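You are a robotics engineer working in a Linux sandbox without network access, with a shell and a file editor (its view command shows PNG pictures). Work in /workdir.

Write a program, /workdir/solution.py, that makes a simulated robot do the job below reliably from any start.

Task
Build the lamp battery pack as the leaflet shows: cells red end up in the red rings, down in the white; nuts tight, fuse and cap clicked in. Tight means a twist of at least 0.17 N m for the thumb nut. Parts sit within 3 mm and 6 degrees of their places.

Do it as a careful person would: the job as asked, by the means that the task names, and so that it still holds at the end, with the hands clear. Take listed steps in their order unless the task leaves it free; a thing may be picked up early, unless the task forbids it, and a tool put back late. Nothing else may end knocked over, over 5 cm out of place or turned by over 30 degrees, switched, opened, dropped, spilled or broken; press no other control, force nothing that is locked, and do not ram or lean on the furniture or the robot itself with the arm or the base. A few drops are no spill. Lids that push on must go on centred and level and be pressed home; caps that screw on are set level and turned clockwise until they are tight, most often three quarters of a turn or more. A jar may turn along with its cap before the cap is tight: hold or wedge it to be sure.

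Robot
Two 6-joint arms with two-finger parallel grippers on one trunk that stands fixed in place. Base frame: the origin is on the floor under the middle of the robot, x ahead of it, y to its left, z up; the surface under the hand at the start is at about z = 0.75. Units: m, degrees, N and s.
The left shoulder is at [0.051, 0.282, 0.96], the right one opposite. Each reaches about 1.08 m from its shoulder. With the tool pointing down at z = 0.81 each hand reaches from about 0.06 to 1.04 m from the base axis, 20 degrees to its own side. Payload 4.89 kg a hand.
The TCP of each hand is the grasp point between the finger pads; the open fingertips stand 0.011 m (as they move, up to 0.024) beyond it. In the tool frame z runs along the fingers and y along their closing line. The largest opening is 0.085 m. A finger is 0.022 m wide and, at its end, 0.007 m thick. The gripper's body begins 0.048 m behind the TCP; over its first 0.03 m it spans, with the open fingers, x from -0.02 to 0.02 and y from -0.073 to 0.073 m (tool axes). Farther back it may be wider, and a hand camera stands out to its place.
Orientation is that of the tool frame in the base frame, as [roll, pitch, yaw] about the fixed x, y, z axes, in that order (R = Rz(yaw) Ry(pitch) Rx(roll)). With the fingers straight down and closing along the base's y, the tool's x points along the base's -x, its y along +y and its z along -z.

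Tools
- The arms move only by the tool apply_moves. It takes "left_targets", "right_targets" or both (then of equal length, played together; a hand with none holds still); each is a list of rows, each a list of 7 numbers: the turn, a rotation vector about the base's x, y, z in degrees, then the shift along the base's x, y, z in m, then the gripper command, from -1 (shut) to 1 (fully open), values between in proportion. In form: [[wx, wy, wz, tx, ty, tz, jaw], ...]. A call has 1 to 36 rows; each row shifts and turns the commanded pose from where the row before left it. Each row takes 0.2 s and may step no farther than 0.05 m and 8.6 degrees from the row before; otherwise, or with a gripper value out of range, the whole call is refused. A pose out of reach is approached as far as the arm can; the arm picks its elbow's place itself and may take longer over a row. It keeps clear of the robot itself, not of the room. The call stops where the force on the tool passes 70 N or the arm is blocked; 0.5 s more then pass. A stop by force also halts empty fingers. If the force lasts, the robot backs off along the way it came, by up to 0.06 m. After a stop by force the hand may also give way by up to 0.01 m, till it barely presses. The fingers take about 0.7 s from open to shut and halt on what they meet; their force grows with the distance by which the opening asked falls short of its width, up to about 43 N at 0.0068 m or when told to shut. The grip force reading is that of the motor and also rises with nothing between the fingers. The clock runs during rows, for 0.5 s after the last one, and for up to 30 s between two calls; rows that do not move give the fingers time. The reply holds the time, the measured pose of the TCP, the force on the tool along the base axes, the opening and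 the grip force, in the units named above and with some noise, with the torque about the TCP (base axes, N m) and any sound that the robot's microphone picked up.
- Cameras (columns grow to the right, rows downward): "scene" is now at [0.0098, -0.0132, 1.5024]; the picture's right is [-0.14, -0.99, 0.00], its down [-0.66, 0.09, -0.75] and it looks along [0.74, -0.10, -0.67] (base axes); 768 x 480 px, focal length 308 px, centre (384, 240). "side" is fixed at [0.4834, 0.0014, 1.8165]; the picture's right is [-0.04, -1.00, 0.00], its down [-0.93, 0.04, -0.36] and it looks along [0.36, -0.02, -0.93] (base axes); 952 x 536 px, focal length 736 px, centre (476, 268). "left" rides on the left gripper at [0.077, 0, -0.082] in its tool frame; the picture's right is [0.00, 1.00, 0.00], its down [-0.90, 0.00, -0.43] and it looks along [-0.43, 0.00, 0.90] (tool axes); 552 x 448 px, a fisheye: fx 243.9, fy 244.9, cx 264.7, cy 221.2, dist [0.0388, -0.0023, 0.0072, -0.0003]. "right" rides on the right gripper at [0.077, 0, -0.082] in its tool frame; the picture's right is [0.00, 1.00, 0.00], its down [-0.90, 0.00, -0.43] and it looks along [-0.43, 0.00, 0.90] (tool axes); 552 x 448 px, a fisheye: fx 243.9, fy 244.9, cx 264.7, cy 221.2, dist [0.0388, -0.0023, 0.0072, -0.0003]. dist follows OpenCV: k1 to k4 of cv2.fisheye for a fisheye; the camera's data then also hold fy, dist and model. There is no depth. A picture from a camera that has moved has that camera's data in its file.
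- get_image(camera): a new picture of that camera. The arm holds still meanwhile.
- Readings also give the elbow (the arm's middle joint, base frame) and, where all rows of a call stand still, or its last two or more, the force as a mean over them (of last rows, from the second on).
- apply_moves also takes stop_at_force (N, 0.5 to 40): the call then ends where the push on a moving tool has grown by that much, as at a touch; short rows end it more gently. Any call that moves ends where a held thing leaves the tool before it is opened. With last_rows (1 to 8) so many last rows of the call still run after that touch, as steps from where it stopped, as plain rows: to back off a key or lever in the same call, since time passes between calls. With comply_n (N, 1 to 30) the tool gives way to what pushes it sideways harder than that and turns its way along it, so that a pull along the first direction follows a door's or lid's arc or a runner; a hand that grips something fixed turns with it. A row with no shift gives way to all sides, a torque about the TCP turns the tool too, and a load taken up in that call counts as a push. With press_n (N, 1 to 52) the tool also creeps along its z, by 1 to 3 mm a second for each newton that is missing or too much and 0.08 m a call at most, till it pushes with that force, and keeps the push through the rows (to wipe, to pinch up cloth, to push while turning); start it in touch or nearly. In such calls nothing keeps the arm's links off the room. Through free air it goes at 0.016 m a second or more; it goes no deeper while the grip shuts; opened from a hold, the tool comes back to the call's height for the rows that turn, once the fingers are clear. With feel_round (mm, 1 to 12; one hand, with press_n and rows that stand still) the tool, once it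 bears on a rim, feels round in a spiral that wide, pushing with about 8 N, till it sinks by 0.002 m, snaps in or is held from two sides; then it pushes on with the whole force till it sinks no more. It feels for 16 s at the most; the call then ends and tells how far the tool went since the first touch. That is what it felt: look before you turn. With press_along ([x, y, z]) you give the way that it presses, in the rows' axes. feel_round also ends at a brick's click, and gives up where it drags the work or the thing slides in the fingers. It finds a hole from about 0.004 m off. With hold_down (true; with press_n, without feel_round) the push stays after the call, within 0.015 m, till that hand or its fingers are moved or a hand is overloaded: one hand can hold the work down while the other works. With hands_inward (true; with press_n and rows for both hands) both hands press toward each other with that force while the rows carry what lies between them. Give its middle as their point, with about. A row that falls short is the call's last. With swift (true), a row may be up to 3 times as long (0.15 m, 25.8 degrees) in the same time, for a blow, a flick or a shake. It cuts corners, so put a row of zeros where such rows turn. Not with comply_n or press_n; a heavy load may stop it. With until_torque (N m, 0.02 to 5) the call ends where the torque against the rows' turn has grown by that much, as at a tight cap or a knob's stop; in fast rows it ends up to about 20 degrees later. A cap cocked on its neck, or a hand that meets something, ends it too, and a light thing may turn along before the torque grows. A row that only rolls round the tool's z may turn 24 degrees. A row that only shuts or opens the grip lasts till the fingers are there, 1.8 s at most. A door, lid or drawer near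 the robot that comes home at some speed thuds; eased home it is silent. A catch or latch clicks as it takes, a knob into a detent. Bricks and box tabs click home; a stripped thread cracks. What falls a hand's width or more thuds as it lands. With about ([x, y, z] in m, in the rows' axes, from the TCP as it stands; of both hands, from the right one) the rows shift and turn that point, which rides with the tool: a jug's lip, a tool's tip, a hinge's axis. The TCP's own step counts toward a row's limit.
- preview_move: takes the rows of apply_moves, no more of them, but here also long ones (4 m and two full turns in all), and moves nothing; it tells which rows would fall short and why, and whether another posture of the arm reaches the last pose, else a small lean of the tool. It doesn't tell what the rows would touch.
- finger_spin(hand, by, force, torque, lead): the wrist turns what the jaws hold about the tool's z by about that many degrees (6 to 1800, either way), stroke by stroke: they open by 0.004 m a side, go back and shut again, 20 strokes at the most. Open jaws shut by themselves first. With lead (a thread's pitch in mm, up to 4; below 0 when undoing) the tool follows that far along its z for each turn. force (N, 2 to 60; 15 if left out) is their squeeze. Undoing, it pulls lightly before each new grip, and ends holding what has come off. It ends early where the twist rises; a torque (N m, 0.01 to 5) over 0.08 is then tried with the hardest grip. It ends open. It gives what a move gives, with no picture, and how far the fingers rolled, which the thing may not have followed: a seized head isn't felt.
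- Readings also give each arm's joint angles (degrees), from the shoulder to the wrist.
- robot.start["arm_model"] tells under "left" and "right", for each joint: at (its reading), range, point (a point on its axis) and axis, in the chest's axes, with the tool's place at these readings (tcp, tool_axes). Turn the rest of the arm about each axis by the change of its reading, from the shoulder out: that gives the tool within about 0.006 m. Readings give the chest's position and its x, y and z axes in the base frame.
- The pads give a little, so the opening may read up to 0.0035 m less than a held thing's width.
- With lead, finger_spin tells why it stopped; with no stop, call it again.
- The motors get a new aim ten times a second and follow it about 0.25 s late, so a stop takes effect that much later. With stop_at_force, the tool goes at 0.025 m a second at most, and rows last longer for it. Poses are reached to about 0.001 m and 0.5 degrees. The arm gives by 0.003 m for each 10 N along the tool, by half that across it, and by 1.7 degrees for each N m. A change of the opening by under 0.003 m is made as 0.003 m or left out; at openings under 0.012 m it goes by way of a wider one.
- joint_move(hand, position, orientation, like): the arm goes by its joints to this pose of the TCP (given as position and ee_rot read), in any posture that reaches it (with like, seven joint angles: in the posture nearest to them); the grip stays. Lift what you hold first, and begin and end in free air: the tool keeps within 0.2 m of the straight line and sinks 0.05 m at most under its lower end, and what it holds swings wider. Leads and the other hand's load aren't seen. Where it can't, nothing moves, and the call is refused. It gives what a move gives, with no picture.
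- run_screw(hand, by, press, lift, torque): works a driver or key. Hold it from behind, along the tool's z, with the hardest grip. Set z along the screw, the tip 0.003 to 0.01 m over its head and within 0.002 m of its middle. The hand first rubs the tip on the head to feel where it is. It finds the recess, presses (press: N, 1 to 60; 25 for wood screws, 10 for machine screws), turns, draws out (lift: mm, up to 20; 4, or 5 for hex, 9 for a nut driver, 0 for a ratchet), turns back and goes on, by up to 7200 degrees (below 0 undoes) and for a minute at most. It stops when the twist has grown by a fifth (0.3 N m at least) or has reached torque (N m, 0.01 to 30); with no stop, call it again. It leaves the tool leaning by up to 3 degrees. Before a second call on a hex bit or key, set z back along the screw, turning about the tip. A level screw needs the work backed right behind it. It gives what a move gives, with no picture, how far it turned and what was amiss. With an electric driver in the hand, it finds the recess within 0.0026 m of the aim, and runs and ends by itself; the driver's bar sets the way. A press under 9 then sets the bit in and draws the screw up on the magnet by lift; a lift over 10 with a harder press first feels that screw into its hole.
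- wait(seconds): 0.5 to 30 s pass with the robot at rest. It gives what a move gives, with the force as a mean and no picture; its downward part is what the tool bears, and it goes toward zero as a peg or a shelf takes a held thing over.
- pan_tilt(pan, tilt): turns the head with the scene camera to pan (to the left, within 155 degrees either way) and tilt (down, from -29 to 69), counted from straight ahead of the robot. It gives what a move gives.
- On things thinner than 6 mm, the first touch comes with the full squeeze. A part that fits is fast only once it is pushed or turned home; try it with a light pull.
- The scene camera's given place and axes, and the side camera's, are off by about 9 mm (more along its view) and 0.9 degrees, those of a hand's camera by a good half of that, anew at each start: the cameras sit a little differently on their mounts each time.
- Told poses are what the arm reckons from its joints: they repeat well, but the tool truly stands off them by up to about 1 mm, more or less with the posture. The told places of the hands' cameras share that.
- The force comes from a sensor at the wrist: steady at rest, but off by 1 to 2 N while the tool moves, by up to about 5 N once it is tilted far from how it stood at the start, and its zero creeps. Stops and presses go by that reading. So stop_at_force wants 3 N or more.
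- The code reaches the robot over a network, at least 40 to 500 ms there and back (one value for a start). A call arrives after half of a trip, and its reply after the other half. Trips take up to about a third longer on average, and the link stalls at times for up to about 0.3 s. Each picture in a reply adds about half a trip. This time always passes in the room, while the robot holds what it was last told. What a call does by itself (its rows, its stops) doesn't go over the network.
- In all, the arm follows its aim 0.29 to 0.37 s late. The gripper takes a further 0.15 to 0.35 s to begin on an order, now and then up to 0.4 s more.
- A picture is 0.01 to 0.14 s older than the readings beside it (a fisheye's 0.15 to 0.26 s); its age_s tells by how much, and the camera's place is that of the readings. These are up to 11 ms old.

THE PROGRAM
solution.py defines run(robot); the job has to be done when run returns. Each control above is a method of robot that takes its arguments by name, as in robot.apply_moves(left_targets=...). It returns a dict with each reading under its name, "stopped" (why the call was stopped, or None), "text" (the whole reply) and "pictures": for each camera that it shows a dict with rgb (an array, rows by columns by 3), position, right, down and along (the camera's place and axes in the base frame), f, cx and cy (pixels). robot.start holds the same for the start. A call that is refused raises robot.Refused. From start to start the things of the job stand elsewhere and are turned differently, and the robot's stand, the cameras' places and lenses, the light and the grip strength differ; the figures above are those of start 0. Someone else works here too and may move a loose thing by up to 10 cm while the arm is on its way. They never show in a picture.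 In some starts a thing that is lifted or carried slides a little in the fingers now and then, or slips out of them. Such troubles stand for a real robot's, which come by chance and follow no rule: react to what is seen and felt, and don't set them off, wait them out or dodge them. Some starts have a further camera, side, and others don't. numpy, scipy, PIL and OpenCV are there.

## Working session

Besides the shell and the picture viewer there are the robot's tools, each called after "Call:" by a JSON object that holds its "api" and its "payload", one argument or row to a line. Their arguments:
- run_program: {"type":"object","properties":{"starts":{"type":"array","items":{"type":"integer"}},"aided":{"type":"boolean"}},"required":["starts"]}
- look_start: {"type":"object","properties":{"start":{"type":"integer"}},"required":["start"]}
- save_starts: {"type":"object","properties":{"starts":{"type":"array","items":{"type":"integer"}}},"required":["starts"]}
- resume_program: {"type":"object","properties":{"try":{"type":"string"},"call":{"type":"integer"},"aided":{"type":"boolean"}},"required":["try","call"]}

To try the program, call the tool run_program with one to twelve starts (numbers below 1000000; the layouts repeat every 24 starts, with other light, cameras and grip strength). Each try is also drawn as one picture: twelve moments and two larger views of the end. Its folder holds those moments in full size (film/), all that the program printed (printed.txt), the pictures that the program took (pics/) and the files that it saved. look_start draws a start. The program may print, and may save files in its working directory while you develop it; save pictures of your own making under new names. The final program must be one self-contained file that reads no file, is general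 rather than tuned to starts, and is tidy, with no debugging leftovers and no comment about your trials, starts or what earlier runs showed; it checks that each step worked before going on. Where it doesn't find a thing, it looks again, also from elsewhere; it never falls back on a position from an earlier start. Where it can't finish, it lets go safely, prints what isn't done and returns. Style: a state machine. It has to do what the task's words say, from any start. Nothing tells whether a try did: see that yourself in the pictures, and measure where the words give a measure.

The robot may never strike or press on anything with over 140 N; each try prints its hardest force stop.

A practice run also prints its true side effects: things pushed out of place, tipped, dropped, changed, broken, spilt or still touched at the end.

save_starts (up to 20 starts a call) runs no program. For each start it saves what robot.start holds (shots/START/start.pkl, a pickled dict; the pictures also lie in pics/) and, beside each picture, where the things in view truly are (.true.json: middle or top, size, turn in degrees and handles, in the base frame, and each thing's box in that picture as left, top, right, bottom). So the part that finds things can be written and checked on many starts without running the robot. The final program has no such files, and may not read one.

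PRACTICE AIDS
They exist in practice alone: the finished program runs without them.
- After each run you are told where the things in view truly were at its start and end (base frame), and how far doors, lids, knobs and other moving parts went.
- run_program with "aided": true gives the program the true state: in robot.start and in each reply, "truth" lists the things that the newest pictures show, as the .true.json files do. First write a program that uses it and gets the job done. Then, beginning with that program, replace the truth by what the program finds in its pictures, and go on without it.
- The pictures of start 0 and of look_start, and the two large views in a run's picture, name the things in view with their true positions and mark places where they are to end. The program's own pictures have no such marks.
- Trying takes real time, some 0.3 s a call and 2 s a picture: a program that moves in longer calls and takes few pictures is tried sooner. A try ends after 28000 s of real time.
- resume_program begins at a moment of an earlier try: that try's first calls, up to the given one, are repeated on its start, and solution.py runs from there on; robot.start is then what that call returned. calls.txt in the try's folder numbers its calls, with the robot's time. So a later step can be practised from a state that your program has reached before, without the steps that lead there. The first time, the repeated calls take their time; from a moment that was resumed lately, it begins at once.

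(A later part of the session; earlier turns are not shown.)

```bash
cd /workdir; python3 -c "
from PIL import Image, ImageDraw
import pickle
for g,ss in enumerate([[1,2,3,4,5,6],[9,10,11,12,15,21]]):
    M=Image.new('RGB',(952*2,536*3))
    for i,s in enumerate(ss):
        im=Image.open(f'shots/{s}/pics/000_side.png').convert('RGB'); ImageDraw.Draw(im).text((5,5),str(s),fill='yellow'); M.paste(im.resize((952,536)),((i%2)*952,(i//2)*536))
    M.save(f'/tmp/m{g}.png')
for s in range(40):
    d=pickle.load(open(f'shots/{s}/start.pkl','rb'))
    print(s,{c:(p['rgb'].shape[:2],p['f'],p.get('model')) for c,p in d['pictures'].items()})
"

```

```text
0 {'scene': ((480, 768), 308.2, None), 'right': ((448, 552), 243.9, 'fisheye'), 'left': ((448, 552), 243.9, 'fisheye'), 'side': ((536, 952), 736.3, None)}
1 {'scene': ((480, 768), 336.9, None), 'right': ((448, 552), 243.9, 'fisheye'), 'left': ((448, 552), 243.9, 'fisheye'), 'side': ((536, 952), 736.3, None)}
2 {'scene': ((480, 768), 311.2, None), 'right': ((448, 552), 243.9, 'fisheye'), 'left': ((448, 552), 243.9, 'fisheye'), 'side': ((536, 952), 736.3, None)}
3 {'scene': ((480, 768), 360.8, None), 'right': ((448, 552), 243.9, 'fisheye'), 'left': ((448, 552), 243.9, 'fisheye'), 'side': ((536, 952), 611.9, None)}
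4 {'scene': ((480, 768), 396.7, None), 'right': ((448, 552), 243.9, 'fisheye'), 'left': ((448, 552), 243.9, 'fisheye'), 'side': ((536, 952), 736.3, None)}
5 {'scene': ((480, 768), 369.0, None), 'right': ((448, 552), 243.9, 'fisheye'), 'left': ((448, 552), 243.9, 'fisheye'), 'side': ((536, 952), 715.5, None)}
6 {'scene': ((480, 768), 346.4, None), 'right': ((448, 552), 243.9, 'fisheye'), 'left': ((448, 552), 243.9, 'fisheye'), 'side': ((536, 952), 636.3, None)}
7 {'scene': ((480, 768), 364.2, None), 'right': ((448, 552), 243.9, 'fisheye'), 'left': ((448, 552), 243.9, 'fisheye'), 'side': ((536, 952), 736.3, None)}
8 {'scene': ((480, 768), 287.6, None), 'right': ((448, 552), 243.9, 'fisheye'), 'left': ((448, 552), 243.9, 'fisheye'), 'side': ((536, 952), 675.9, None)}
9 {'scene': ((480, 768), 296.3, None), 'right': ((448, 552), 243.9, 'fisheye'), 'left': ((448, 552), 243.9, 'fisheye'), 'side': ((536, 952), 590.4, None)}
10 {'scene': ((480, 768), 385.0, None), 'right': ((448, 552), 243.9, 'fisheye'), 'left': ((448, 552), 243.9, 'fisheye'), 'side': ((536, 952), 690.5, None)}
11 {'scene': ((480, 768), 355.3, None), 'right': ((448, 552), 243.9, 'fisheye'), 'left': ((448, 552), 243.9, 'fisheye'), 'side': ((536, 952), 736.3, None)}
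12 {'scene': ((480, 768), 335.3, None), 'right': ((448, 552), 243.9, 'fisheye'), 'left': ((448, 552), 243.9, 'fisheye'), 'side': ((536, 952), 520.2, None)}
13 {'scene': ((480, 768), 338.7, None), 'right': ((448, 552), 243.9, 'fisheye'), 'left': ((448, 552), 243.9, 'fisheye'), 'side': ((536, 952), 736.3, None)}
14 {'scene': ((480, 768), 360.4, None), 'right': ((448, 552), 243.9, 'fisheye'), 'left': ((448, 552), 243.9, 'fisheye'), 'side': ((536, 952), 703.3, None)}
15 {'scene': ((480, 768), 325.9, None), 'right': ((448, 552), 243.9, 'fisheye'), 'left': ((448, 552), 243.9, 'fisheye'), 'side': ((536, 952), 736.3, None)}
16 {'scene': ((480, 768), 391.9, None), 'right': ((448, 552), 243.9, 'fisheye'), 'left': ((448, 552), 243.9, 'fisheye'), 'side': ((536, 952), 595.7, None)}
17 {'scene': ((480, 768), 391.7, None), 'right': ((448, 552), 243.9, 'fisheye'), 'left': ((448, 552), 243.9, 'fisheye'), 'side': ((536, 952), 736.3, None)}
18 {'scene': ((480, 768), 319.4, None), 'right': ((448, 552), 243.9, 'fisheye'), 'left': ((448, 552), 243.9, 'fisheye'), 'side': ((536, 952), 579.4, None)}
19 {'scene': ((480, 768), 339.8, None), 'right': ((448, 552), 243.9, 'fisheye'), 'left': ((448, 552), 243.9, 'fisheye'), 'side': ((536, 952), 669.3, None)}
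20 {'scene': ((480, 768), 317.0, None), 'right': ((448, 552), 243.9, 'fisheye'), 'left': ((448, 552), 243.9, 'fisheye'), 'side': ((536, 952), 736.3, None)}
21 {'scene': ((480, 768), 387.0, None), 'right': ((448, 552), 243.9, 'fisheye'), 'left': ((448, 552), 243.9, 'fisheye'), 'side': ((536, 952), 736.3, None)}
22 {'scene': ((480, 768), 308.3, None), 'right': ((448, 552), 243.9, 'fisheye'), 'left': ((448, 552), 243.9, 'fisheye'), 'side': ((536, 952), 736.3, None)}
23 {'scene': ((480, 768), 327.1, None), 'right': ((448, 552), 243.9, 'fisheye'), 'left': ((448, 552), 243.9, 'fisheye'), 'side': ((536, 952), 736.3, None)}
24 {'scene': ((480, 768), 314.0, None), 'right': ((448, 552), 243.9, 'fisheye'), 'left': ((448, 552), 243.9, 'fisheye'), 'side': ((536, 952), 736.3, None)}
25 {'scene': ((480, 768), 345.5, None), 'right': ((448, 552), 243.9, 'fisheye'), 'left': ((448, 552), 243.9, 'fisheye'), 'side': ((536, 952), 708.0, None)}
26 {'scene': ((480, 768), 366.5, None), 'right': ((448, 552), 243.9, 'fisheye'), 'left': ((448, 552), 243.9, 'fisheye'), 'side': ((536, 952), 733.6, None)}
27 {'scene': ((480, 768), 351.0, None), 'right': ((448, 552), 243.9, 'fisheye'), 'left': ((448, 552), 243.9, 'fisheye'), 'side': ((536, 952), 736.3, None)}
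28 {'scene': ((480, 768), 310.7, None), 'right': ((448, 552), 243.9, 'fisheye'), 'left': ((448, 552), 243.9, 'fisheye'), 'side': ((536, 952), 557.3, None)}
29 {'scene': ((480, 768), 326.0, None), 'right': ((448, 552), 243.9, 'fisheye'), 'left': ((448, 552), 243.9, 'fisheye'), 'side': ((536, 952), 736.3, None)}
30 {'scene': ((480, 768), 287.6, None), 'right': ((448, 552), 243.9, 'fisheye'), 'left': ((448, 552), 243.9, 'fisheye'), 'side': ((536, 952), 702.8, None)}
31 {'scene': ((480, 768), 386.5, None), 'right': ((448, 552), 243.9, 'fisheye'), 'left': ((448, 552), 243.9, 'fisheye'), 'side': ((536, 952), 656.3, None)}
32 {'scene': ((480, 768), 339.0, None), 'right': ((448, 552), 243.9, 'fisheye'), 'left': ((448, 552), 243.9, 'fisheye'), 'side': ((536, 952), 736.3, None)}
33 {'scene': ((480, 768), 371.4, None), 'right': ((448, 552), 243.9, 'fisheye'), 'left': ((448, 552), 243.9, 'fisheye'), 'side': ((536, 952), 615.4, None)}
34 {'scene': ((480, 768), 396.7, None), 'right': ((448, 552), 243.9, 'fisheye'), 'left': ((448, 552), 243.9, 'fisheye'), 'side': ((536, 952), 736.3, None)}
35 {'scene': ((480, 768), 325.0, None), 'right': ((448, 552), 243.9, 'fisheye'), 'left': ((448, 552), 243.9, 'fisheye'), 'side': ((536, 952), 736.3, None)}
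36 {'scene': ((480, 768), 359.9, None), 'right': ((448, 552), 243.9, 'fisheye'), 'left': ((448, 552), 243.9, 'fisheye'), 'side': ((536, 952), 599.3, None)}
37 {'scene': ((480, 768), 324.4, None), 'right': ((448, 552), 243.9, 'fisheye'), 'left': ((448, 552), 243.9, 'fisheye'), 'side': ((536, 952), 736.3, None)}
38 {'scene': ((480, 768), 332.4, None), 'right': ((448, 552), 243.9, 'fisheye'), 'left': ((448, 552), 243.9, 'fisheye'), 'side': ((536, 952), 703.5, None)}
39 {'scene': ((480, 768), 327.8, None), 'right': ((448, 552), 243.9, 'fisheye'), 'left': ((448, 552), 243.9, 'fisheye'), 'side': ((536, 952), 736.3, None)}
```

View /tmp/m1.png

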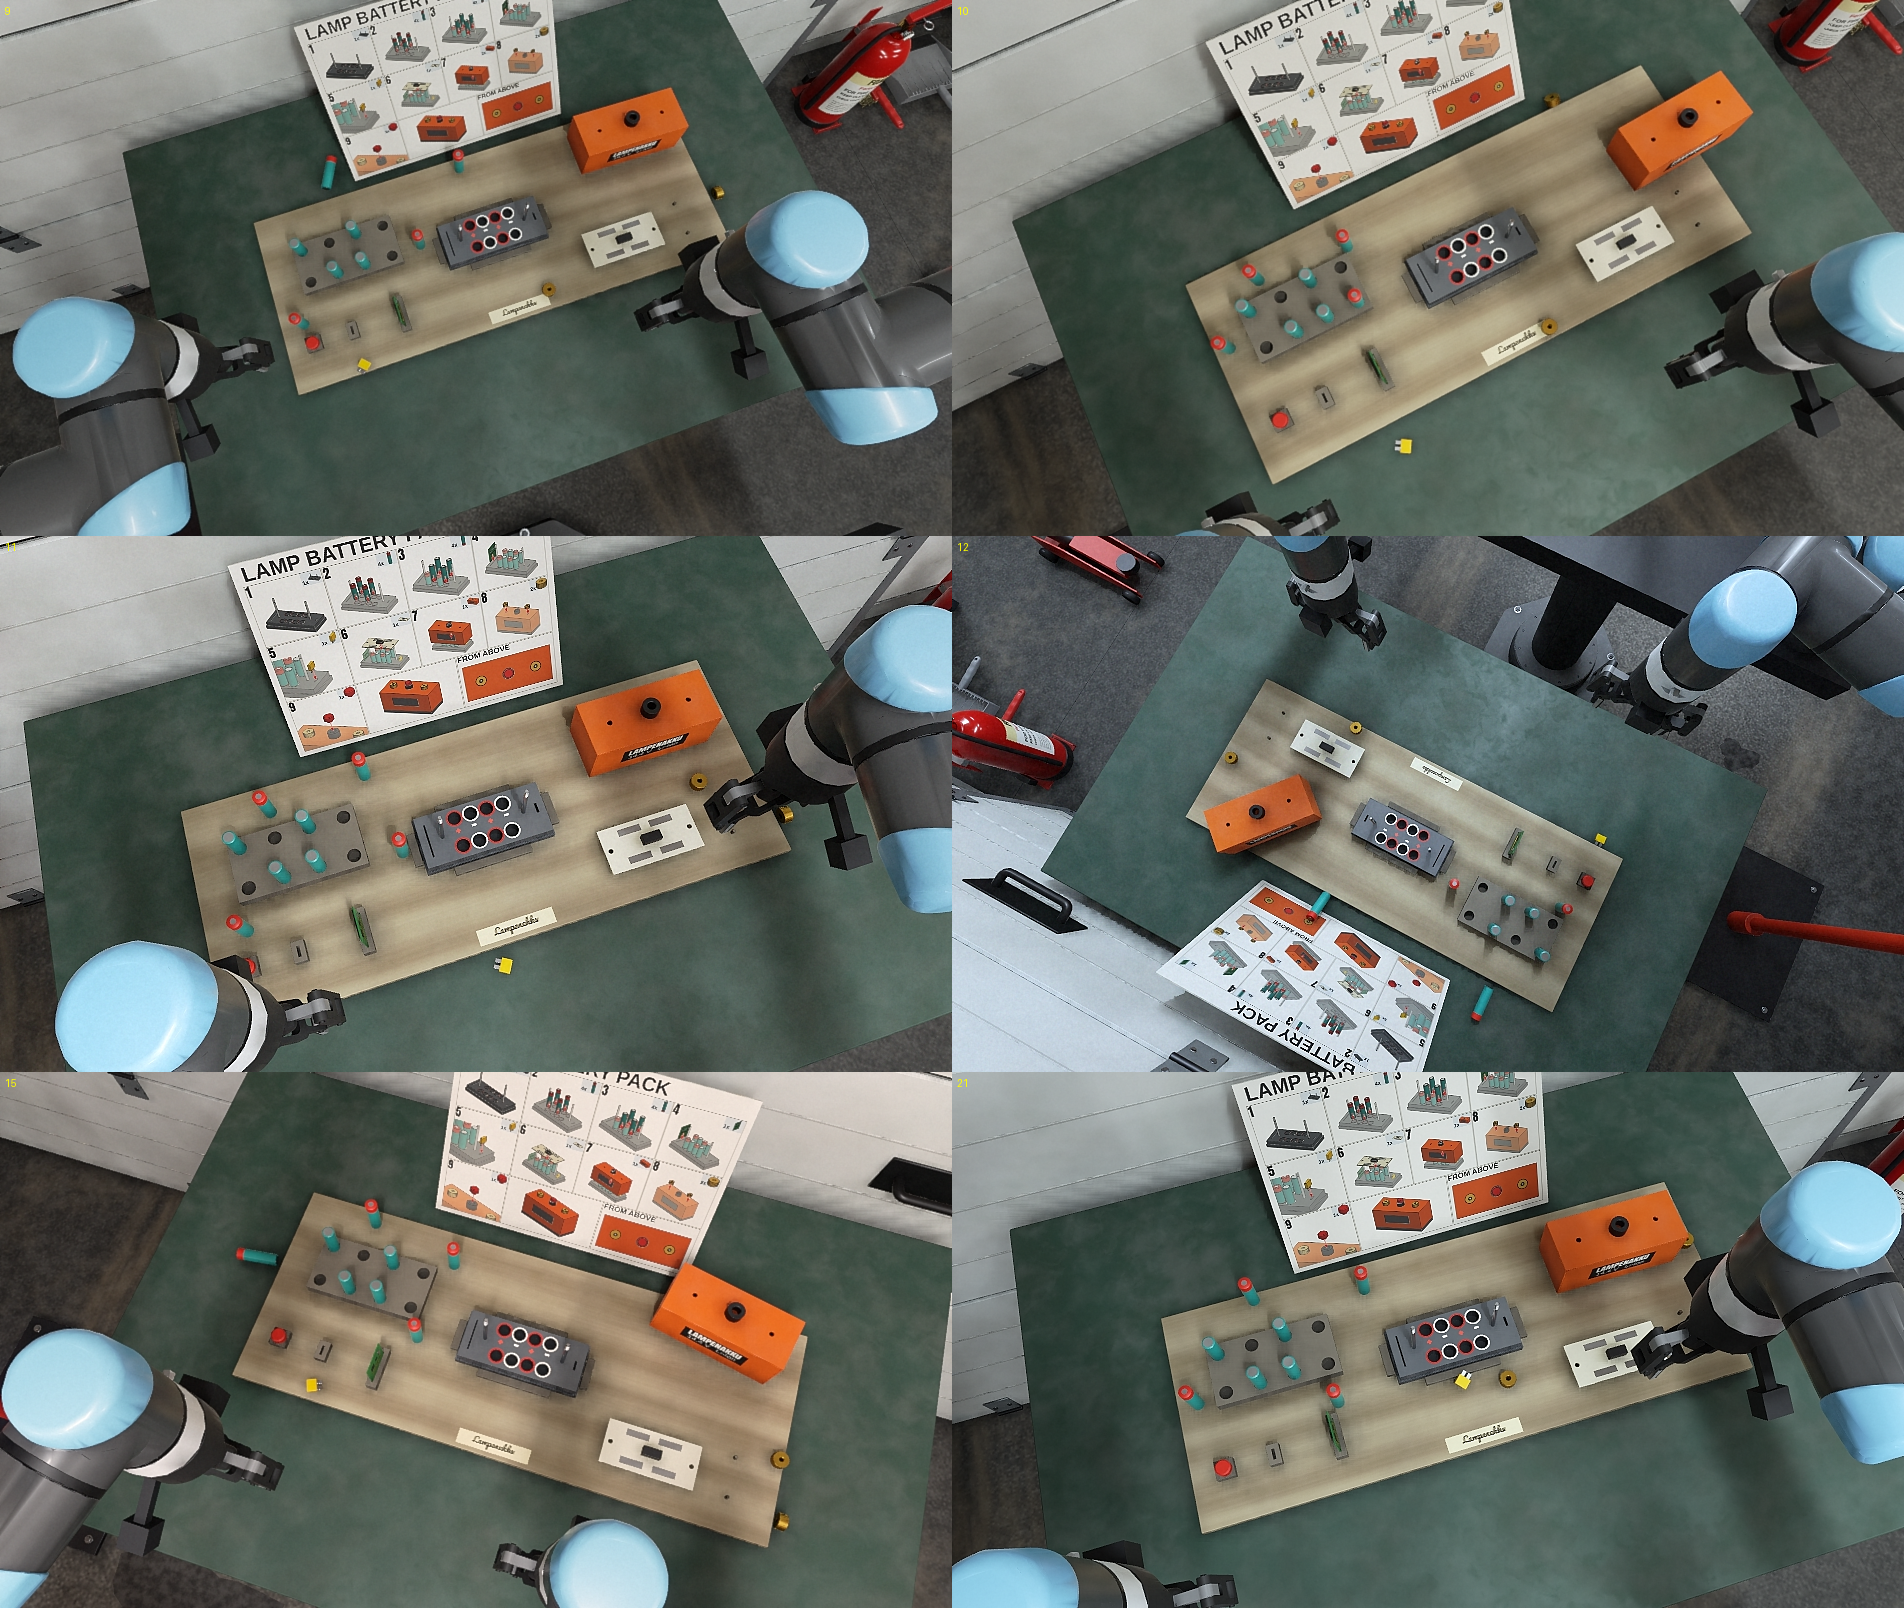

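```bash
cd /workdir; cat > /tmp/k.py <<'E'
import pickle, numpy as np
from scipy.spatial.transform import Rotation as Ro
np.set_printoptions(precision=4,suppress=True)
for s in (0,1,5):
  d=pickle.load(open(f'shots/{s}/start.pkl','rb'))
  for h in ('left','right'):
    m=d['arm_model'][h]
    P=np.array(m['point']);A=np.array(m['axis']);q0=np.array(m['at'])
    # express at zero configuration
    R=np.eye(3);t=np.zeros(3);out=[]
    for i in range(7):
        out.append((R@P[i]+t,R@A[i]))
        if np.linalg.norm(A[i])>0:
            Ri=Ro.from_rotvec(A[i]/np.linalg.norm(A[i])*np.radians(-q0[i])).as_matrix()
            t=t+R@(P[i]-Ri@P[i]);R=R@Ri
    print(s,h)
    for p,a in out: print('   ',p,a)
    print('   tcp',R@np.array(m['tcp'])+t,(R@np.array(m['tool_axes']).T).T.round(3).tolist())
E
python3 /tmp/k.py | head -40
cat > solution.py <<'E'
import time, numpy as np
def run(robot):
    def T(name, **k):
        t=time.time(); r=getattr(robot,name)(**k); print('==',name,round(time.time()-t,2),list(r.get('pictures',{})), r.get('time_s')); return r
    r=T('apply_moves',right_targets=[[0,0,0,0.03,0.02,-0.02,1]]*8)
    print(r['text']); print([k for k in r])
    r=T('get_image',camera='right'); print(r['text'])
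    r=T('apply_moves',right_targets=[[0,0,0,0,0,0,0]]*4)
    print(r['text'])
    r=T('apply_moves',right_targets=[[0,0,0,0,0,0,-1]])
    print(r['text'])
    r=T('get_image',camera='right')
    r=T('wait',seconds=0.5); print(r['text'])
    r=T('preview_move',right_targets=[[0,0,0,0.2,0,0,1]]); print(r['text']); print({k:v for k,v in r.items() if k!='text'})
    r=T('preview_move',right_targets=[[0,0,170,0,0,0,1],[0,0,100,0,0,0,1]]); print(r['text'])
    r=T('apply_moves',right_targets=[[0,0,0,0,0,0,0]]*4,left_targets=[[0,0,0,0.04,0,0,0]]*4)
    print(r['text'])
E
```

```text
0 left
    [0.06 0.42 0.  ] [ 0.  0. -1.]
    [0.06  0.282 0.   ] [0. 1. 0.]
    [0.06  0.282 0.   ] [0. 0. 0.]
    [0.06  0.413 0.425] [0. 1. 0.]
    [0.06  0.413 0.817] [-0. -1. -0.]
    [0.06  0.286 0.817] [ 1. -0.  0.]
    [0.16  0.186 0.817] [0.     1.     0.0001]
   tcp [0.1599 0.044  0.8171] [[-1.0, 0.0, 0.0], [-0.0, 0.0, -1.0], [-0.0, -1.0, -0.0]]
0 right
    [ 0.06 -0.42  0.  ] [0. 0. 1.]
    [ 0.06   -0.2819  0.    ] [0. 1. 0.]
    [ 0.06   -0.2819  0.    ] [0. 0. 0.]
    [ 0.0599 -0.413   0.425 ] [0. 1. 0.]
    [ 0.06  -0.413  0.817] [-0. -1. -0.]
    [ 0.06  -0.286  0.817] [-1.      0.      0.0001]
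    [ 0.16   -0.186   0.8171] [ 0.  1. -0.]
   tcp [ 0.16   -0.0439  0.817 ] [[-1.0, 0.0, -0.0], [-0.0, 0.0, 1.0], [0.0, 1.0, -0.0]]
1 left
    [0.06 0.42 0.  ] [ 0.  0. -1.]
    [0.06  0.282 0.   ] [0. 1. 0.]
    [0.06  0.282 0.   ] [0. 0. 0.]
    [0.06  0.413 0.425] [ 0.  1. -0.]
    [0.0599 0.4129 0.817 ] [-0. -1.  0.]
    [0.0599 0.286  0.817 ] [ 1. -0. -0.]
    [0.1598 0.186  0.817 ] [0. 1. 0.]
   tcp [0.1598 0.0439 0.817 ] [[-1.0, 0.0, -0.0], [0.0, 0.0, -1.0], [-0.0, -1.0, -0.0]]
1 right
    [ 0.06 -0.42  0.  ] [0. 0. 1.]
    [ 0.06  -0.282  0.   ] [-0.  1.  0.]
    [ 0.06  -0.282  0.   ] [0. 0. 0.]
    [ 0.06  -0.413  0.425] [-0.  1.  0.]
    [ 0.06  -0.413  0.817] [ 0. -1.  0.]
    [ 0.06  -0.286  0.817] [-1.     -0.     -0.0002]
    [ 0.16  -0.186  0.817] [-0.0001  1.     -0.    ]
   tcp [ 0.1599 -0.0439  0.8171] [[-1.0, -0.0, -0.0], [-0.0, 0.0, 1.0], [-0.0, 1.0, -0.0]]
5 left
    [0.06 0.42 0.  ] [ 0.  0. -1.]
    [0.06  0.282 0.   ] [0.0001 1.     0.    ]
    [0.06  0.282 0.   ] [0. 0. 0.]
```

Call:
{"api": "run_program", "payload": {
  "starts": [0]
}}

```text
start 0: the program ran to its end; ended at 9 s after 9 calls; force stops 0; side effects: none; picture: runs/003_start0/film.png
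truly, at the start (base frame, m): battery cell middle [0.901, -0.186, 0.794], turned 45.0 degrees; battery cell middle [0.915, 0.175, 0.798], turned -90.0 degrees; battery cell middle [0.984, 0.229, 0.794], turned 121.0 degrees; battery cell middle [0.915, 0.275, 0.798], turned -90.0 degrees; battery cell middle [0.871, 0.08, 0.794], turned -113.0 degrees; battery cell middle [0.855, 0.175, 0.798], turned -90.0 degrees; battery cell middle [0.871, 0.345, 0.794], turned 72.0 degrees; battery cell middle [0.855, 0.225, 0.798], turned -90.0 degrees; circuit board middle [0.75, 0.141, 0.794], turned -90.0 degrees; contact plate middle [0.75, -0.28, 0.779], turned -90.0 degrees; pack cover middle [0.907, -0.382, 0.81], turned -127.0 degrees; plug fuse middle [0.741, 0.189, 0.765], turned -23.0 degrees; thumb nut middle [0.758, -0.097, 0.768], turned 17.0 degrees; thumb nut middle [0.783, -0.479, 0.763], turned 180.0 degrees; socket cap middle [0.75, 0.3, 0.777], turned -90.0 degrees; cell holder middle [0.84, -0.06, 0.814], turned -90.0 degrees
truly, at the end (base frame, m): battery cell middle [0.901, -0.186, 0.794], turned 45.0 degrees; battery cell middle [0.915, 0.175, 0.798], turned -90.0 degrees; battery cell middle [0.984, 0.229, 0.794], turned 121.0 degrees; battery cell middle [0.915, 0.275, 0.798], turned -90.0 degrees; battery cell middle [0.871, 0.08, 0.794], turned -113.0 degrees; battery cell middle [0.855, 0.175, 0.798], turned -90.0 degrees; battery cell middle [0.871, 0.345, 0.794], turned 72.0 degrees; battery cell middle [0.855, 0.225, 0.798], turned -90.0 degrees; circuit board middle [0.75, 0.141, 0.794], turned -90.0 degrees; contact plate middle [0.75, -0.28, 0.779], turned -90.0 degrees; pack cover middle [0.907, -0.382, 0.81], turned -127.0 degrees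; plug fuse middle [0.741, 0.189, 0.765], turned -23.0 degrees; thumb nut middle [0.758, -0.097, 0.768], turned 17.0 degrees; thumb nut middle [0.783, -0.479, 0.763], turned 180.0 degrees; socket cap middle [0.75, 0.3, 0.777], turned -90.0 degrees; cell holder middle [0.84, -0.06, 0.814], turned -90.0 degrees
0.0]
chest position: [0.0001, 0.0001, 0.9599]
chest axes: [[1.0, 0.0, 0.0], [0.0, 1.0, 0.0], [0.0, 0.0, 1.0]]
head pan, tilt: [-7.8, 41.7]
== get_image 0.76 ['right'] None
== wait 0.63 [] 7.2
time_s: 7.2
left_position: [0.5884, 0.2496, 1.0154]
left_ee_rot: [-179.9, 0.0, 180.0]
left_wrist_force: [0.2, -0.1, -0.7]
left_mean force: [-0.02, -0.15, -0.34]
left_torque: [0.01, 0.03, -0.01]
left_gripper_width: 0.0853
left_grasp_force: 0.1
left_joint angles: [3.9, 9.0, 0.0, 99.2, 108.2, 89.9, 3.9]
left_elbow: [0.1261, 0.4089, 1.3799]
right_position: [0.822, -0.067, 0.9201]
right_ee_rot: [180.0, 0.0, 180.0]
right_wrist_force: [0.0, -0.4, -0.4]
right_mean force: [0.08, -0.25, -0.19]
right_torque: [0.05, 0.01, 0.01]
right_gripper_width: 0.0
right_grasp_force: 27.3
right_joint angles: [15.7, 53.3, 0.0, 44.4, 97.6, 90.0, 15.6]
right_elbow: [0.3859, -0.321, 1.2138]
chest position: [0.0001, 0.0001, 0.9599]
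chest axes: [[1.0, 0.0, 0.0], [0.0, 1.0, 0.0], [0.0, 0.0, 1.0]]
head pan, tilt: [-7.8, 41.7]
== preview_move 0.11 [] None
right hand would fall short: row 1 (row 1: joint 3 at its end (1 is at the shoulder); short by 0.131 m and 0.0 degrees; no clear posture reaches the last pose from here)
{'stopped': None, 'right hand would fall short': 'row 1 (row 1: joint 3 at its end (1 is at the shoulder); short by 0.131 m and 0.0 degrees; no clear posture reaches the last pose from here)', 'pictures': {}}
== preview_move 0.12 [] None
right hand would fall short: row 2 (row 2: joint 6 at its end (1 is at the shoulder); short by 0.002 m and 79.0 degrees; another posture of the arm reaches the last pose)
== apply_moves 0.79 [] 8.9
time_s: 8.9
left_position: [0.7488, 0.2495, 1.0158]
left_ee_rot: [180.0, -0.2, -180.0]
left_wrist_force: [-0.3, 0.1, -0.4]
left_torque: [-0.04, -0.05, -0.01]
left_gripper_width: 0.0428
left_grasp_force: 0.0
left_joint angles: [3.0, 29.9, 0.0, 70.5, 100.1, 90.0, 3.0]
left_elbow: [0.271, 0.4021, 1.329]
right_position: [0.8221, -0.0674, 0.92]
right_ee_rot: [180.0, 0.0, 180.0]
right_wrist_force: [-0.1, -0.2, -0.1]
right_torque: [0.02, 0.0, -0.01]
right_gripper_width: 0.0428
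right_grasp_force: 0.1
right_joint angles: [15.7, 53.2, 0.0, 44.4, 97.7, 90.0, 15.6]
right_elbow: [0.3859, -0.321, 1.2138]
left joints allow a turn about the tool's z of: [170.0, -170.0]
right joints allow a turn about the tool's z of: [160.0, -190.0]
chest position: [0.0001, 0.0001, 0.9599]
chest axes: [[1.0, -0.0001, 0.0], [0.0001, 1.0, 0.0], [0.0, 0.0, 1.0]]
head pan, tilt: [-7.8, 41.7]
```

```bash
cd /workdir; ls -R runs/003_start0 | head -40; grep -E "^==" runs/003_start0/printed.txt; sed -n 24,32p runs/003_start0/printed.txt; cat runs/003_start0/calls.txt
```

```text
runs/003_start0:
calls.txt
film
film.png
pics
printed.txt
solution.py

runs/003_start0/film:
00_0s.png
01_0s.png
02_0s.png
03_6s.png
04_6s.png
05_6s.png
06_6s.png
07_6s.png
08_6s.png
09_9s.png
10_9s.png
11_9s.png

runs/003_start0/pics:
000_left.json
000_left.png
000_right.json
000_right.png
000_scene.json
000_scene.png
000_side.json
000_side.png
002_right.json
002_right.png
006_right.json
006_right.png
== apply_moves 1.26 [] 2.4
== get_image 0.7 ['right'] None
== apply_moves 1.01 [] 4.6
== apply_moves 0.78 [] 6.1
== get_image 0.76 ['right'] None
== wait 0.63 [] 7.2
== preview_move 0.11 [] None
== preview_move 0.12 [] None
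== apply_moves 0.79 [] 8.9
== get_image 0.7 ['right'] None
taken
== apply_moves 1.01 [] 4.6
time_s: 4.6
left_position: [0.5884, 0.2496, 1.0154]
left_ee_rot: [-179.9, 0.0, 180.0]
left_wrist_force: [0.1, -0.1, -0.6]
left_mean force: [-0.04, -0.11, -0.4]
left_torque: [0.0, 0.02, -0.01]
1 2.4 s apply_moves
2 2.4 s get_image
3 4.6 s apply_moves
4 6.1 s apply_moves
5 6.2 s get_image
6 7.2 s wait
7 7.3 s preview_move
8 7.4 s preview_move
9 8.9 s apply_moves
```

```bash
cd /workdir; python3 -c "
from PIL import Image
M=Image.new('RGB',(552*4,448*2))
for i,n in enumerate(['002','006']):
    M.paste(Image.open(f'runs/003_start0/pics/{n}_right.png').resize((1104,896),Image.BICUBIC),(i*1104,0))
M.save('/tmp/a.png')"; cat runs/003_start0/pics/002_right.json
```

```text
{"position": [0.7457, -0.0666, 1.0005], "right": [-0.001, 1.0, -0.0], "down": [0.9042, 0.0009, 0.4272], "along": [0.4272, 0.0005, -0.9042], "f": 243.9, "cx": 264.7, "cy": 221.2, "fy": 244.9, "dist": [0.0388, -0.0023, 0.0072, -0.0003], "model": "fisheye", "age_s": 0.179}
```

View /tmp/a.png

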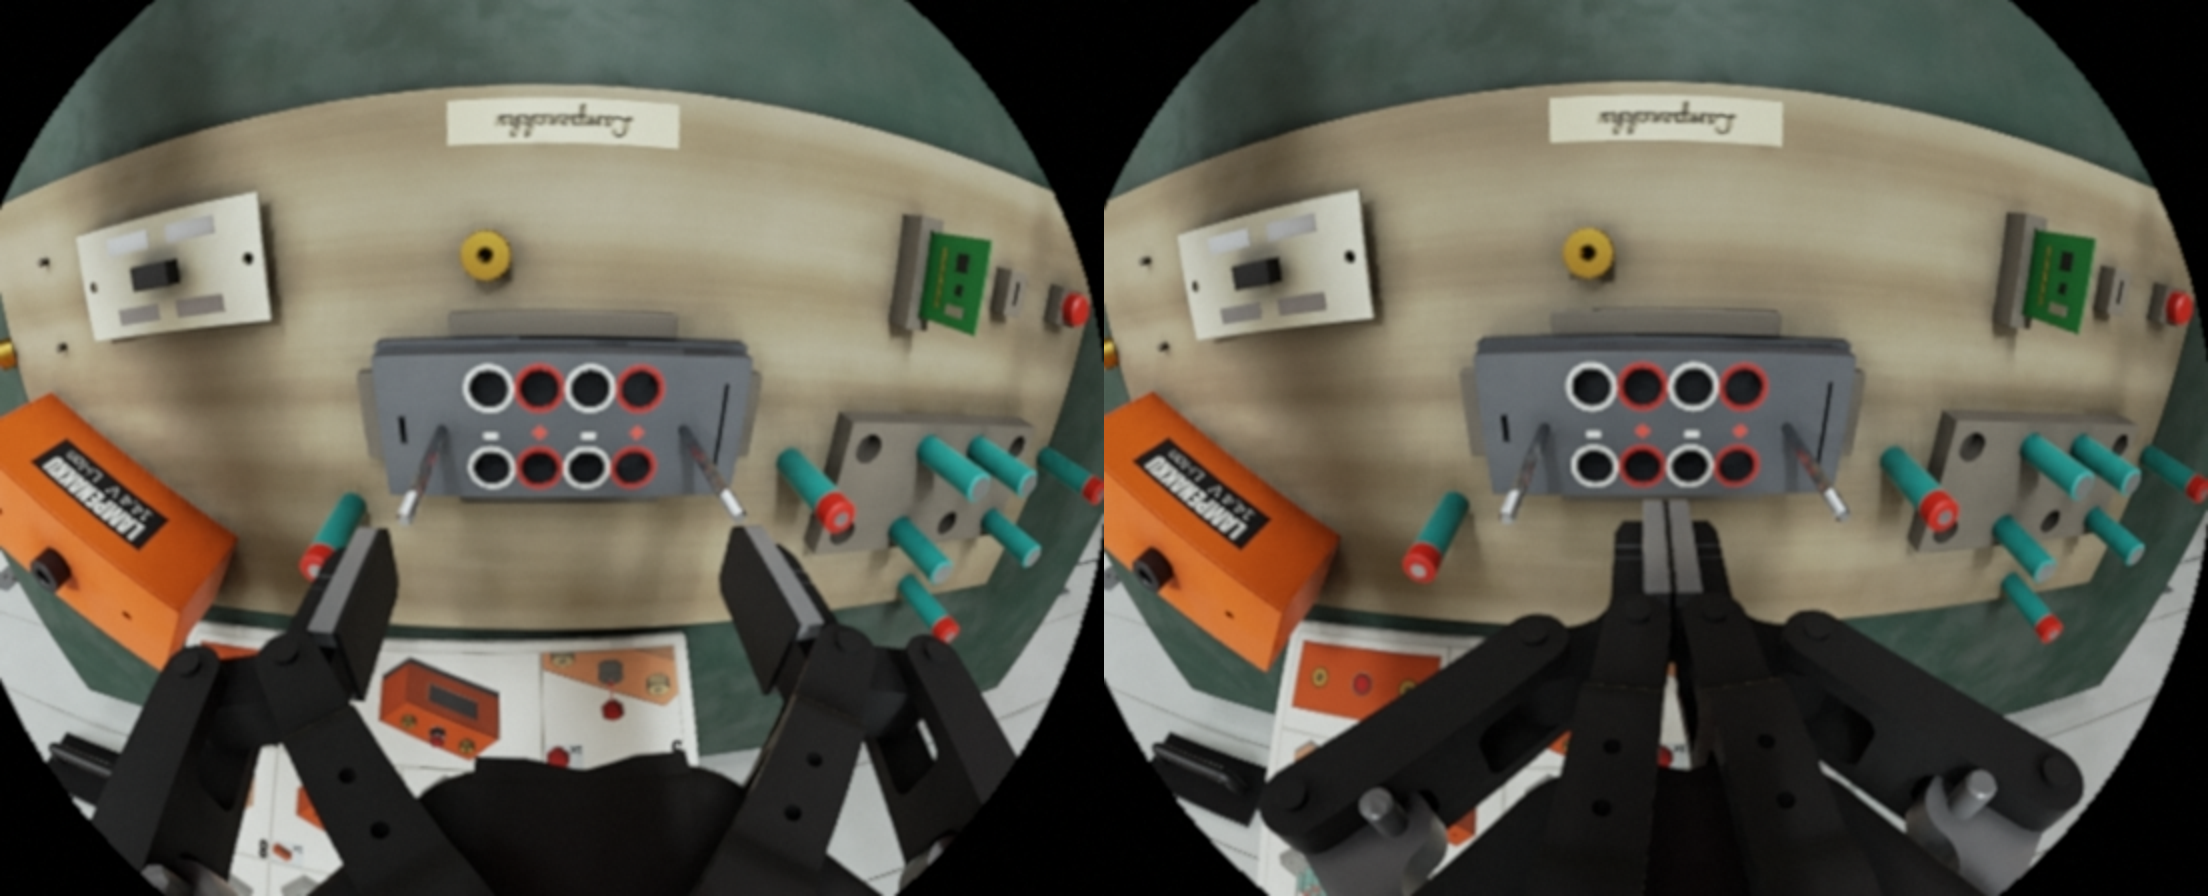

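```bash
mkdir -p /workdir/src /workdir/dev; cd /workdir; cat > dev/core0.py <<'E'
import math, time, pickle, os
import numpy as np, cv2
from scipy.spatial.transform import Rotation
UP=np.array([0,0,1.0]); DOWN_FRAME=np.diag([-1.0,1.0,-1.0])
def unit(v): v=np.asarray(v,float); return v/np.linalg.norm(v)
def rot(axis,deg):
    return cv2.Rodrigues(np.asarray(axis,float)*math.radians(deg))[0]
def pose(R,p):
    T=np.eye(4); T[:3,:3]=R; T[:3,3]=p; return T
def tool_frame(yaw,tilt=0,roll=0):
    return rot((0,0,1),yaw)@rot((0,1,0),-tilt)@rot((1,0,0),roll)@DOWN_FRAME
def tool_angles(R):
    y,p,r=Rotation.from_matrix(R@DOWN_FRAME).as_euler('ZYX',degrees=True); return np.array([y,-p,r])
def ik(hand,T):
    m=np.array([1,1 if hand=='left' else -1,1.0])
    z=T[:3,2]*m; x=T[:3,0]*m
    W=T[:3,3]*m-0.242*z-np.array([0.06,0.42,0.96])
    phi=math.atan2(W[1],W[0])+math.asin(0.134/math.hypot(W[0],W[1]))
    u=np.array([math.cos(phi),math.sin(phi),0]); v=np.array([-u[1],u[0],0])
    e=unit(np.cross(z,v)); P=W-0.1*e; r,h=P@u,P[2]
    c=(r*r+h*h-0.425**2-0.392**2)/(2*0.425*0.392)
    if c>1: return None
    q3=math.acos(c); q2=math.atan2(r,h)-math.atan2(0.392*math.sin(q3),0.425+0.392*c)
    q4=q2+q3-math.atan2(-e[2],e@u); q5=math.acos(-z@v); q6=math.atan2(np.cross(e,x)@z,-e@x)
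    return np.degrees([-phi,q2,q3,q4,q5,q6])
class Bot:
    def __init__(s,robot):
        s.r=robot; s.last=robot.start; s.jaw={h:min(1,robot.start[h+'_gripper_width']/0.0425-1) for h in('left','right')}; s.log=[]
    def call(s,name,**k):
        r=getattr(s.r,name)(**k)
        if 'left_position' in r: s.last=r
        if r.get('stopped'): print('  stopped:',r['stopped'])
        return r
    def T(s,h): return pose(Rotation.from_euler('xyz',s.last[h+'_ee_rot'],degrees=True).as_matrix(),s.last[h+'_position'])
    def rows(s,h,rows,**k):
        for i in range(0,len(rows),36): r=s.call('apply_moves',**{h+'_targets':rows[i:i+36]},**k)
        return r
    def go(s,h,p,yaw=None,tilt=0,roll=0,settle=2,step=0.04,width=None,**k):
        T0=s.T(h); a0=tool_angles(T0[:3,:3]); p0=T0[:3,3]; p=np.array(p,float)
        a1=a0.copy() if yaw is None else np.array([yaw,tilt,roll],float)
        if width is not None: s.jaw[h]=width/0.0425-1
        best=None
        for k_ in (0,-360,360):
            a=a1+[k_,0,0]
            n=max(1,int(math.ceil(max(np.linalg.norm(p-p0)/step,np.linalg.norm(a-a0)/7.5))))
            Ts=[pose(tool_frame(*(a0+(a-a0)*t)),p0+(p-p0)*t) for t in np.linspace(0,1,n+1)]
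            qs=[ik(h,T) for T in Ts]
            if any(q is None for q in qs): continue
            q6=np.unwrap([q[5] for q in qs],period=360)
            if np.abs(q6).max()<175 and (best is None or n<len(best)-1): best=Ts
        if best is None: print('UNREACHABLE',h,p,a1); return None
        rows=[[*np.degrees(Rotation.from_matrix(B[:3,:3]@A[:3,:3].T).as_rotvec()),*(B[:3,3]-A[:3,3]),s.jaw[h]] for A,B in zip(best,best[1:])]
        rows=[[float(x) for x in r] for r in rows]+[[0,0,0,0,0,0,s.jaw[h]]]*settle
        return s.rows(h,rows,**k)
    def grip(s,h,w):
        s.jaw[h]=w/0.0425-1; return s.rows(h,[[0,0,0,0,0,0,s.jaw[h]]])
    def snap(s,cam,tag=''):
        p=s.r.get_image(camera=cam)['pictures'][cam]
        s.log.append(dict(cam=cam,tag=tag,pic=p,T={h:s.T(h) for h in('left','right')},w={h:s.last[h+'_gripper_width'] for h in('left','right')})); return p
    def save(s,name='log.pkl'): pickle.dump(s.log,open(name,'wb'))
    def show(s,h,tag=''):
        L=s.last; print(tag,h,L[h+'_position'],tool_angles(s.T(h)[:3,:3]).round(1),'F',L.get(h+'_mean force',L[h+'_wrist_force']),'M',L[h+'_torque'],'w',L[h+'_gripper_width'],L[h+'_grasp_force'],[l for l in L['text'].split('\n') if not l.startswith(('left','right','chest','head','time'))])
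E
cat > dev/e1.py <<'E'
def run(robot):
    print(os.getcwd(), os.path.exists('/workdir/dev/core0.py'))
    b=Bot(robot)
    y0=[t for t in robot.start['truth'] if t['name']=='contact plate'][0]['centre'][1]+0.22
    print(robot.start['truth'][:2], ik('left',b.T('left')), b.last['left_joint angles'], ik('right',b.T('right')), b.last['right_joint angles'])
    for h,sg in (('right',-1),('left',1)):
        o='left' if h=='right' else 'right'
        b.go(o,[0.45,-sg*0.4,1.05],0)
        c=np.array([0.84,y0,0.785])
        for yaw,tilt,d in [(0,0,0.11),(0,0,0.16),(45,0,0.12),(90,0,0.12),(135,0,0.12),(-45,0,0.12),(-90,0,0.12),(-135,0,0.12),(0,25,0.14),(-sg*45,25,0.14),(-sg*90,25,0.14),(-sg*90,-25,0.14),(0,-15,0.14),(sg*90,-30,0.14),(sg*130,-40,0.14)]:
            R=tool_frame(yaw,tilt); p=c-R[:,2]*d+[0,0,0.01]
            while (ik(h,pose(R,p)) is None or ik(h,pose(R,p))[2]<20): p=p+0.01*unit([-0.78,sg*0.42-y0,0])
            if b.go(h,p,yaw,tilt,settle=3): b.snap(h,'cal')
        b.go(h,[0.6,sg*0.2,1.0],0)
    b.go('right',[0.45,-0.4,1.05],0)
    for tag,p,yaw,tilt in [('stand',[0.78,y0+0.28,0.85],0,0),('stand',[0.76,y0+0.28,0.84],0,20),('stand',[0.74,y0+0.26,0.85],-90,0),('stand',[0.74,y0+0.26,0.87],90,0),('tray',[0.87,y0+0.26,0.88],0,10),('pcb',[0.75,y0+0.14,0.86],90,20),('pcb',[0.75,y0+0.27,0.86],-90,20)]:
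        if b.go('left',p,yaw,tilt,settle=3): b.snap('left',tag)
    b.go('left',[0.45,0.4,1.05],0)
    for tag,p,yaw,tilt in [('plate',[0.78,y0-0.22,0.9],0,0),('plate',[0.76,y0-0.22,0.83],0,0),('plate',[0.74,y0-0.22,0.82],0,25),('plate',[0.74,y0-0.22,0.84],90,20),('nut',[0.76,y0-0.037,0.82],0,20),('nut',[0.76,y0-0.037,0.82],0,0),('cover',[0.85,y0-0.3,0.92],0,20),('cover',[0.9,y0-0.32,0.90],0,10),('nut',[0.78,y0-0.42,0.82],0,10)]:
        if b.go('right',p,yaw,tilt,settle=3): b.snap('right',tag)
    b.go('right',[0.6,-0.2,1.0],0); b.go('right',[0.9,y0-0.05,1.0],0,45); b.snap('right','leaflet'); b.go('right',[0.95,y0-0.05,1.0],0,45); b.snap('right','leaflet')
    b.go('right',[0.6,-0.1,1.0],0,0); b.go('left',[0.55,0.12,1.0],-90,60,settle=3); b.snap('left','hand'); b.go('right',[0.6,-0.1,1.0],90,0,width=0.02,settle=5); b.snap('left','hand')
    b.save()
E
cat dev/core0.py dev/e1.py > solution.py
```

```text
(no output)
```

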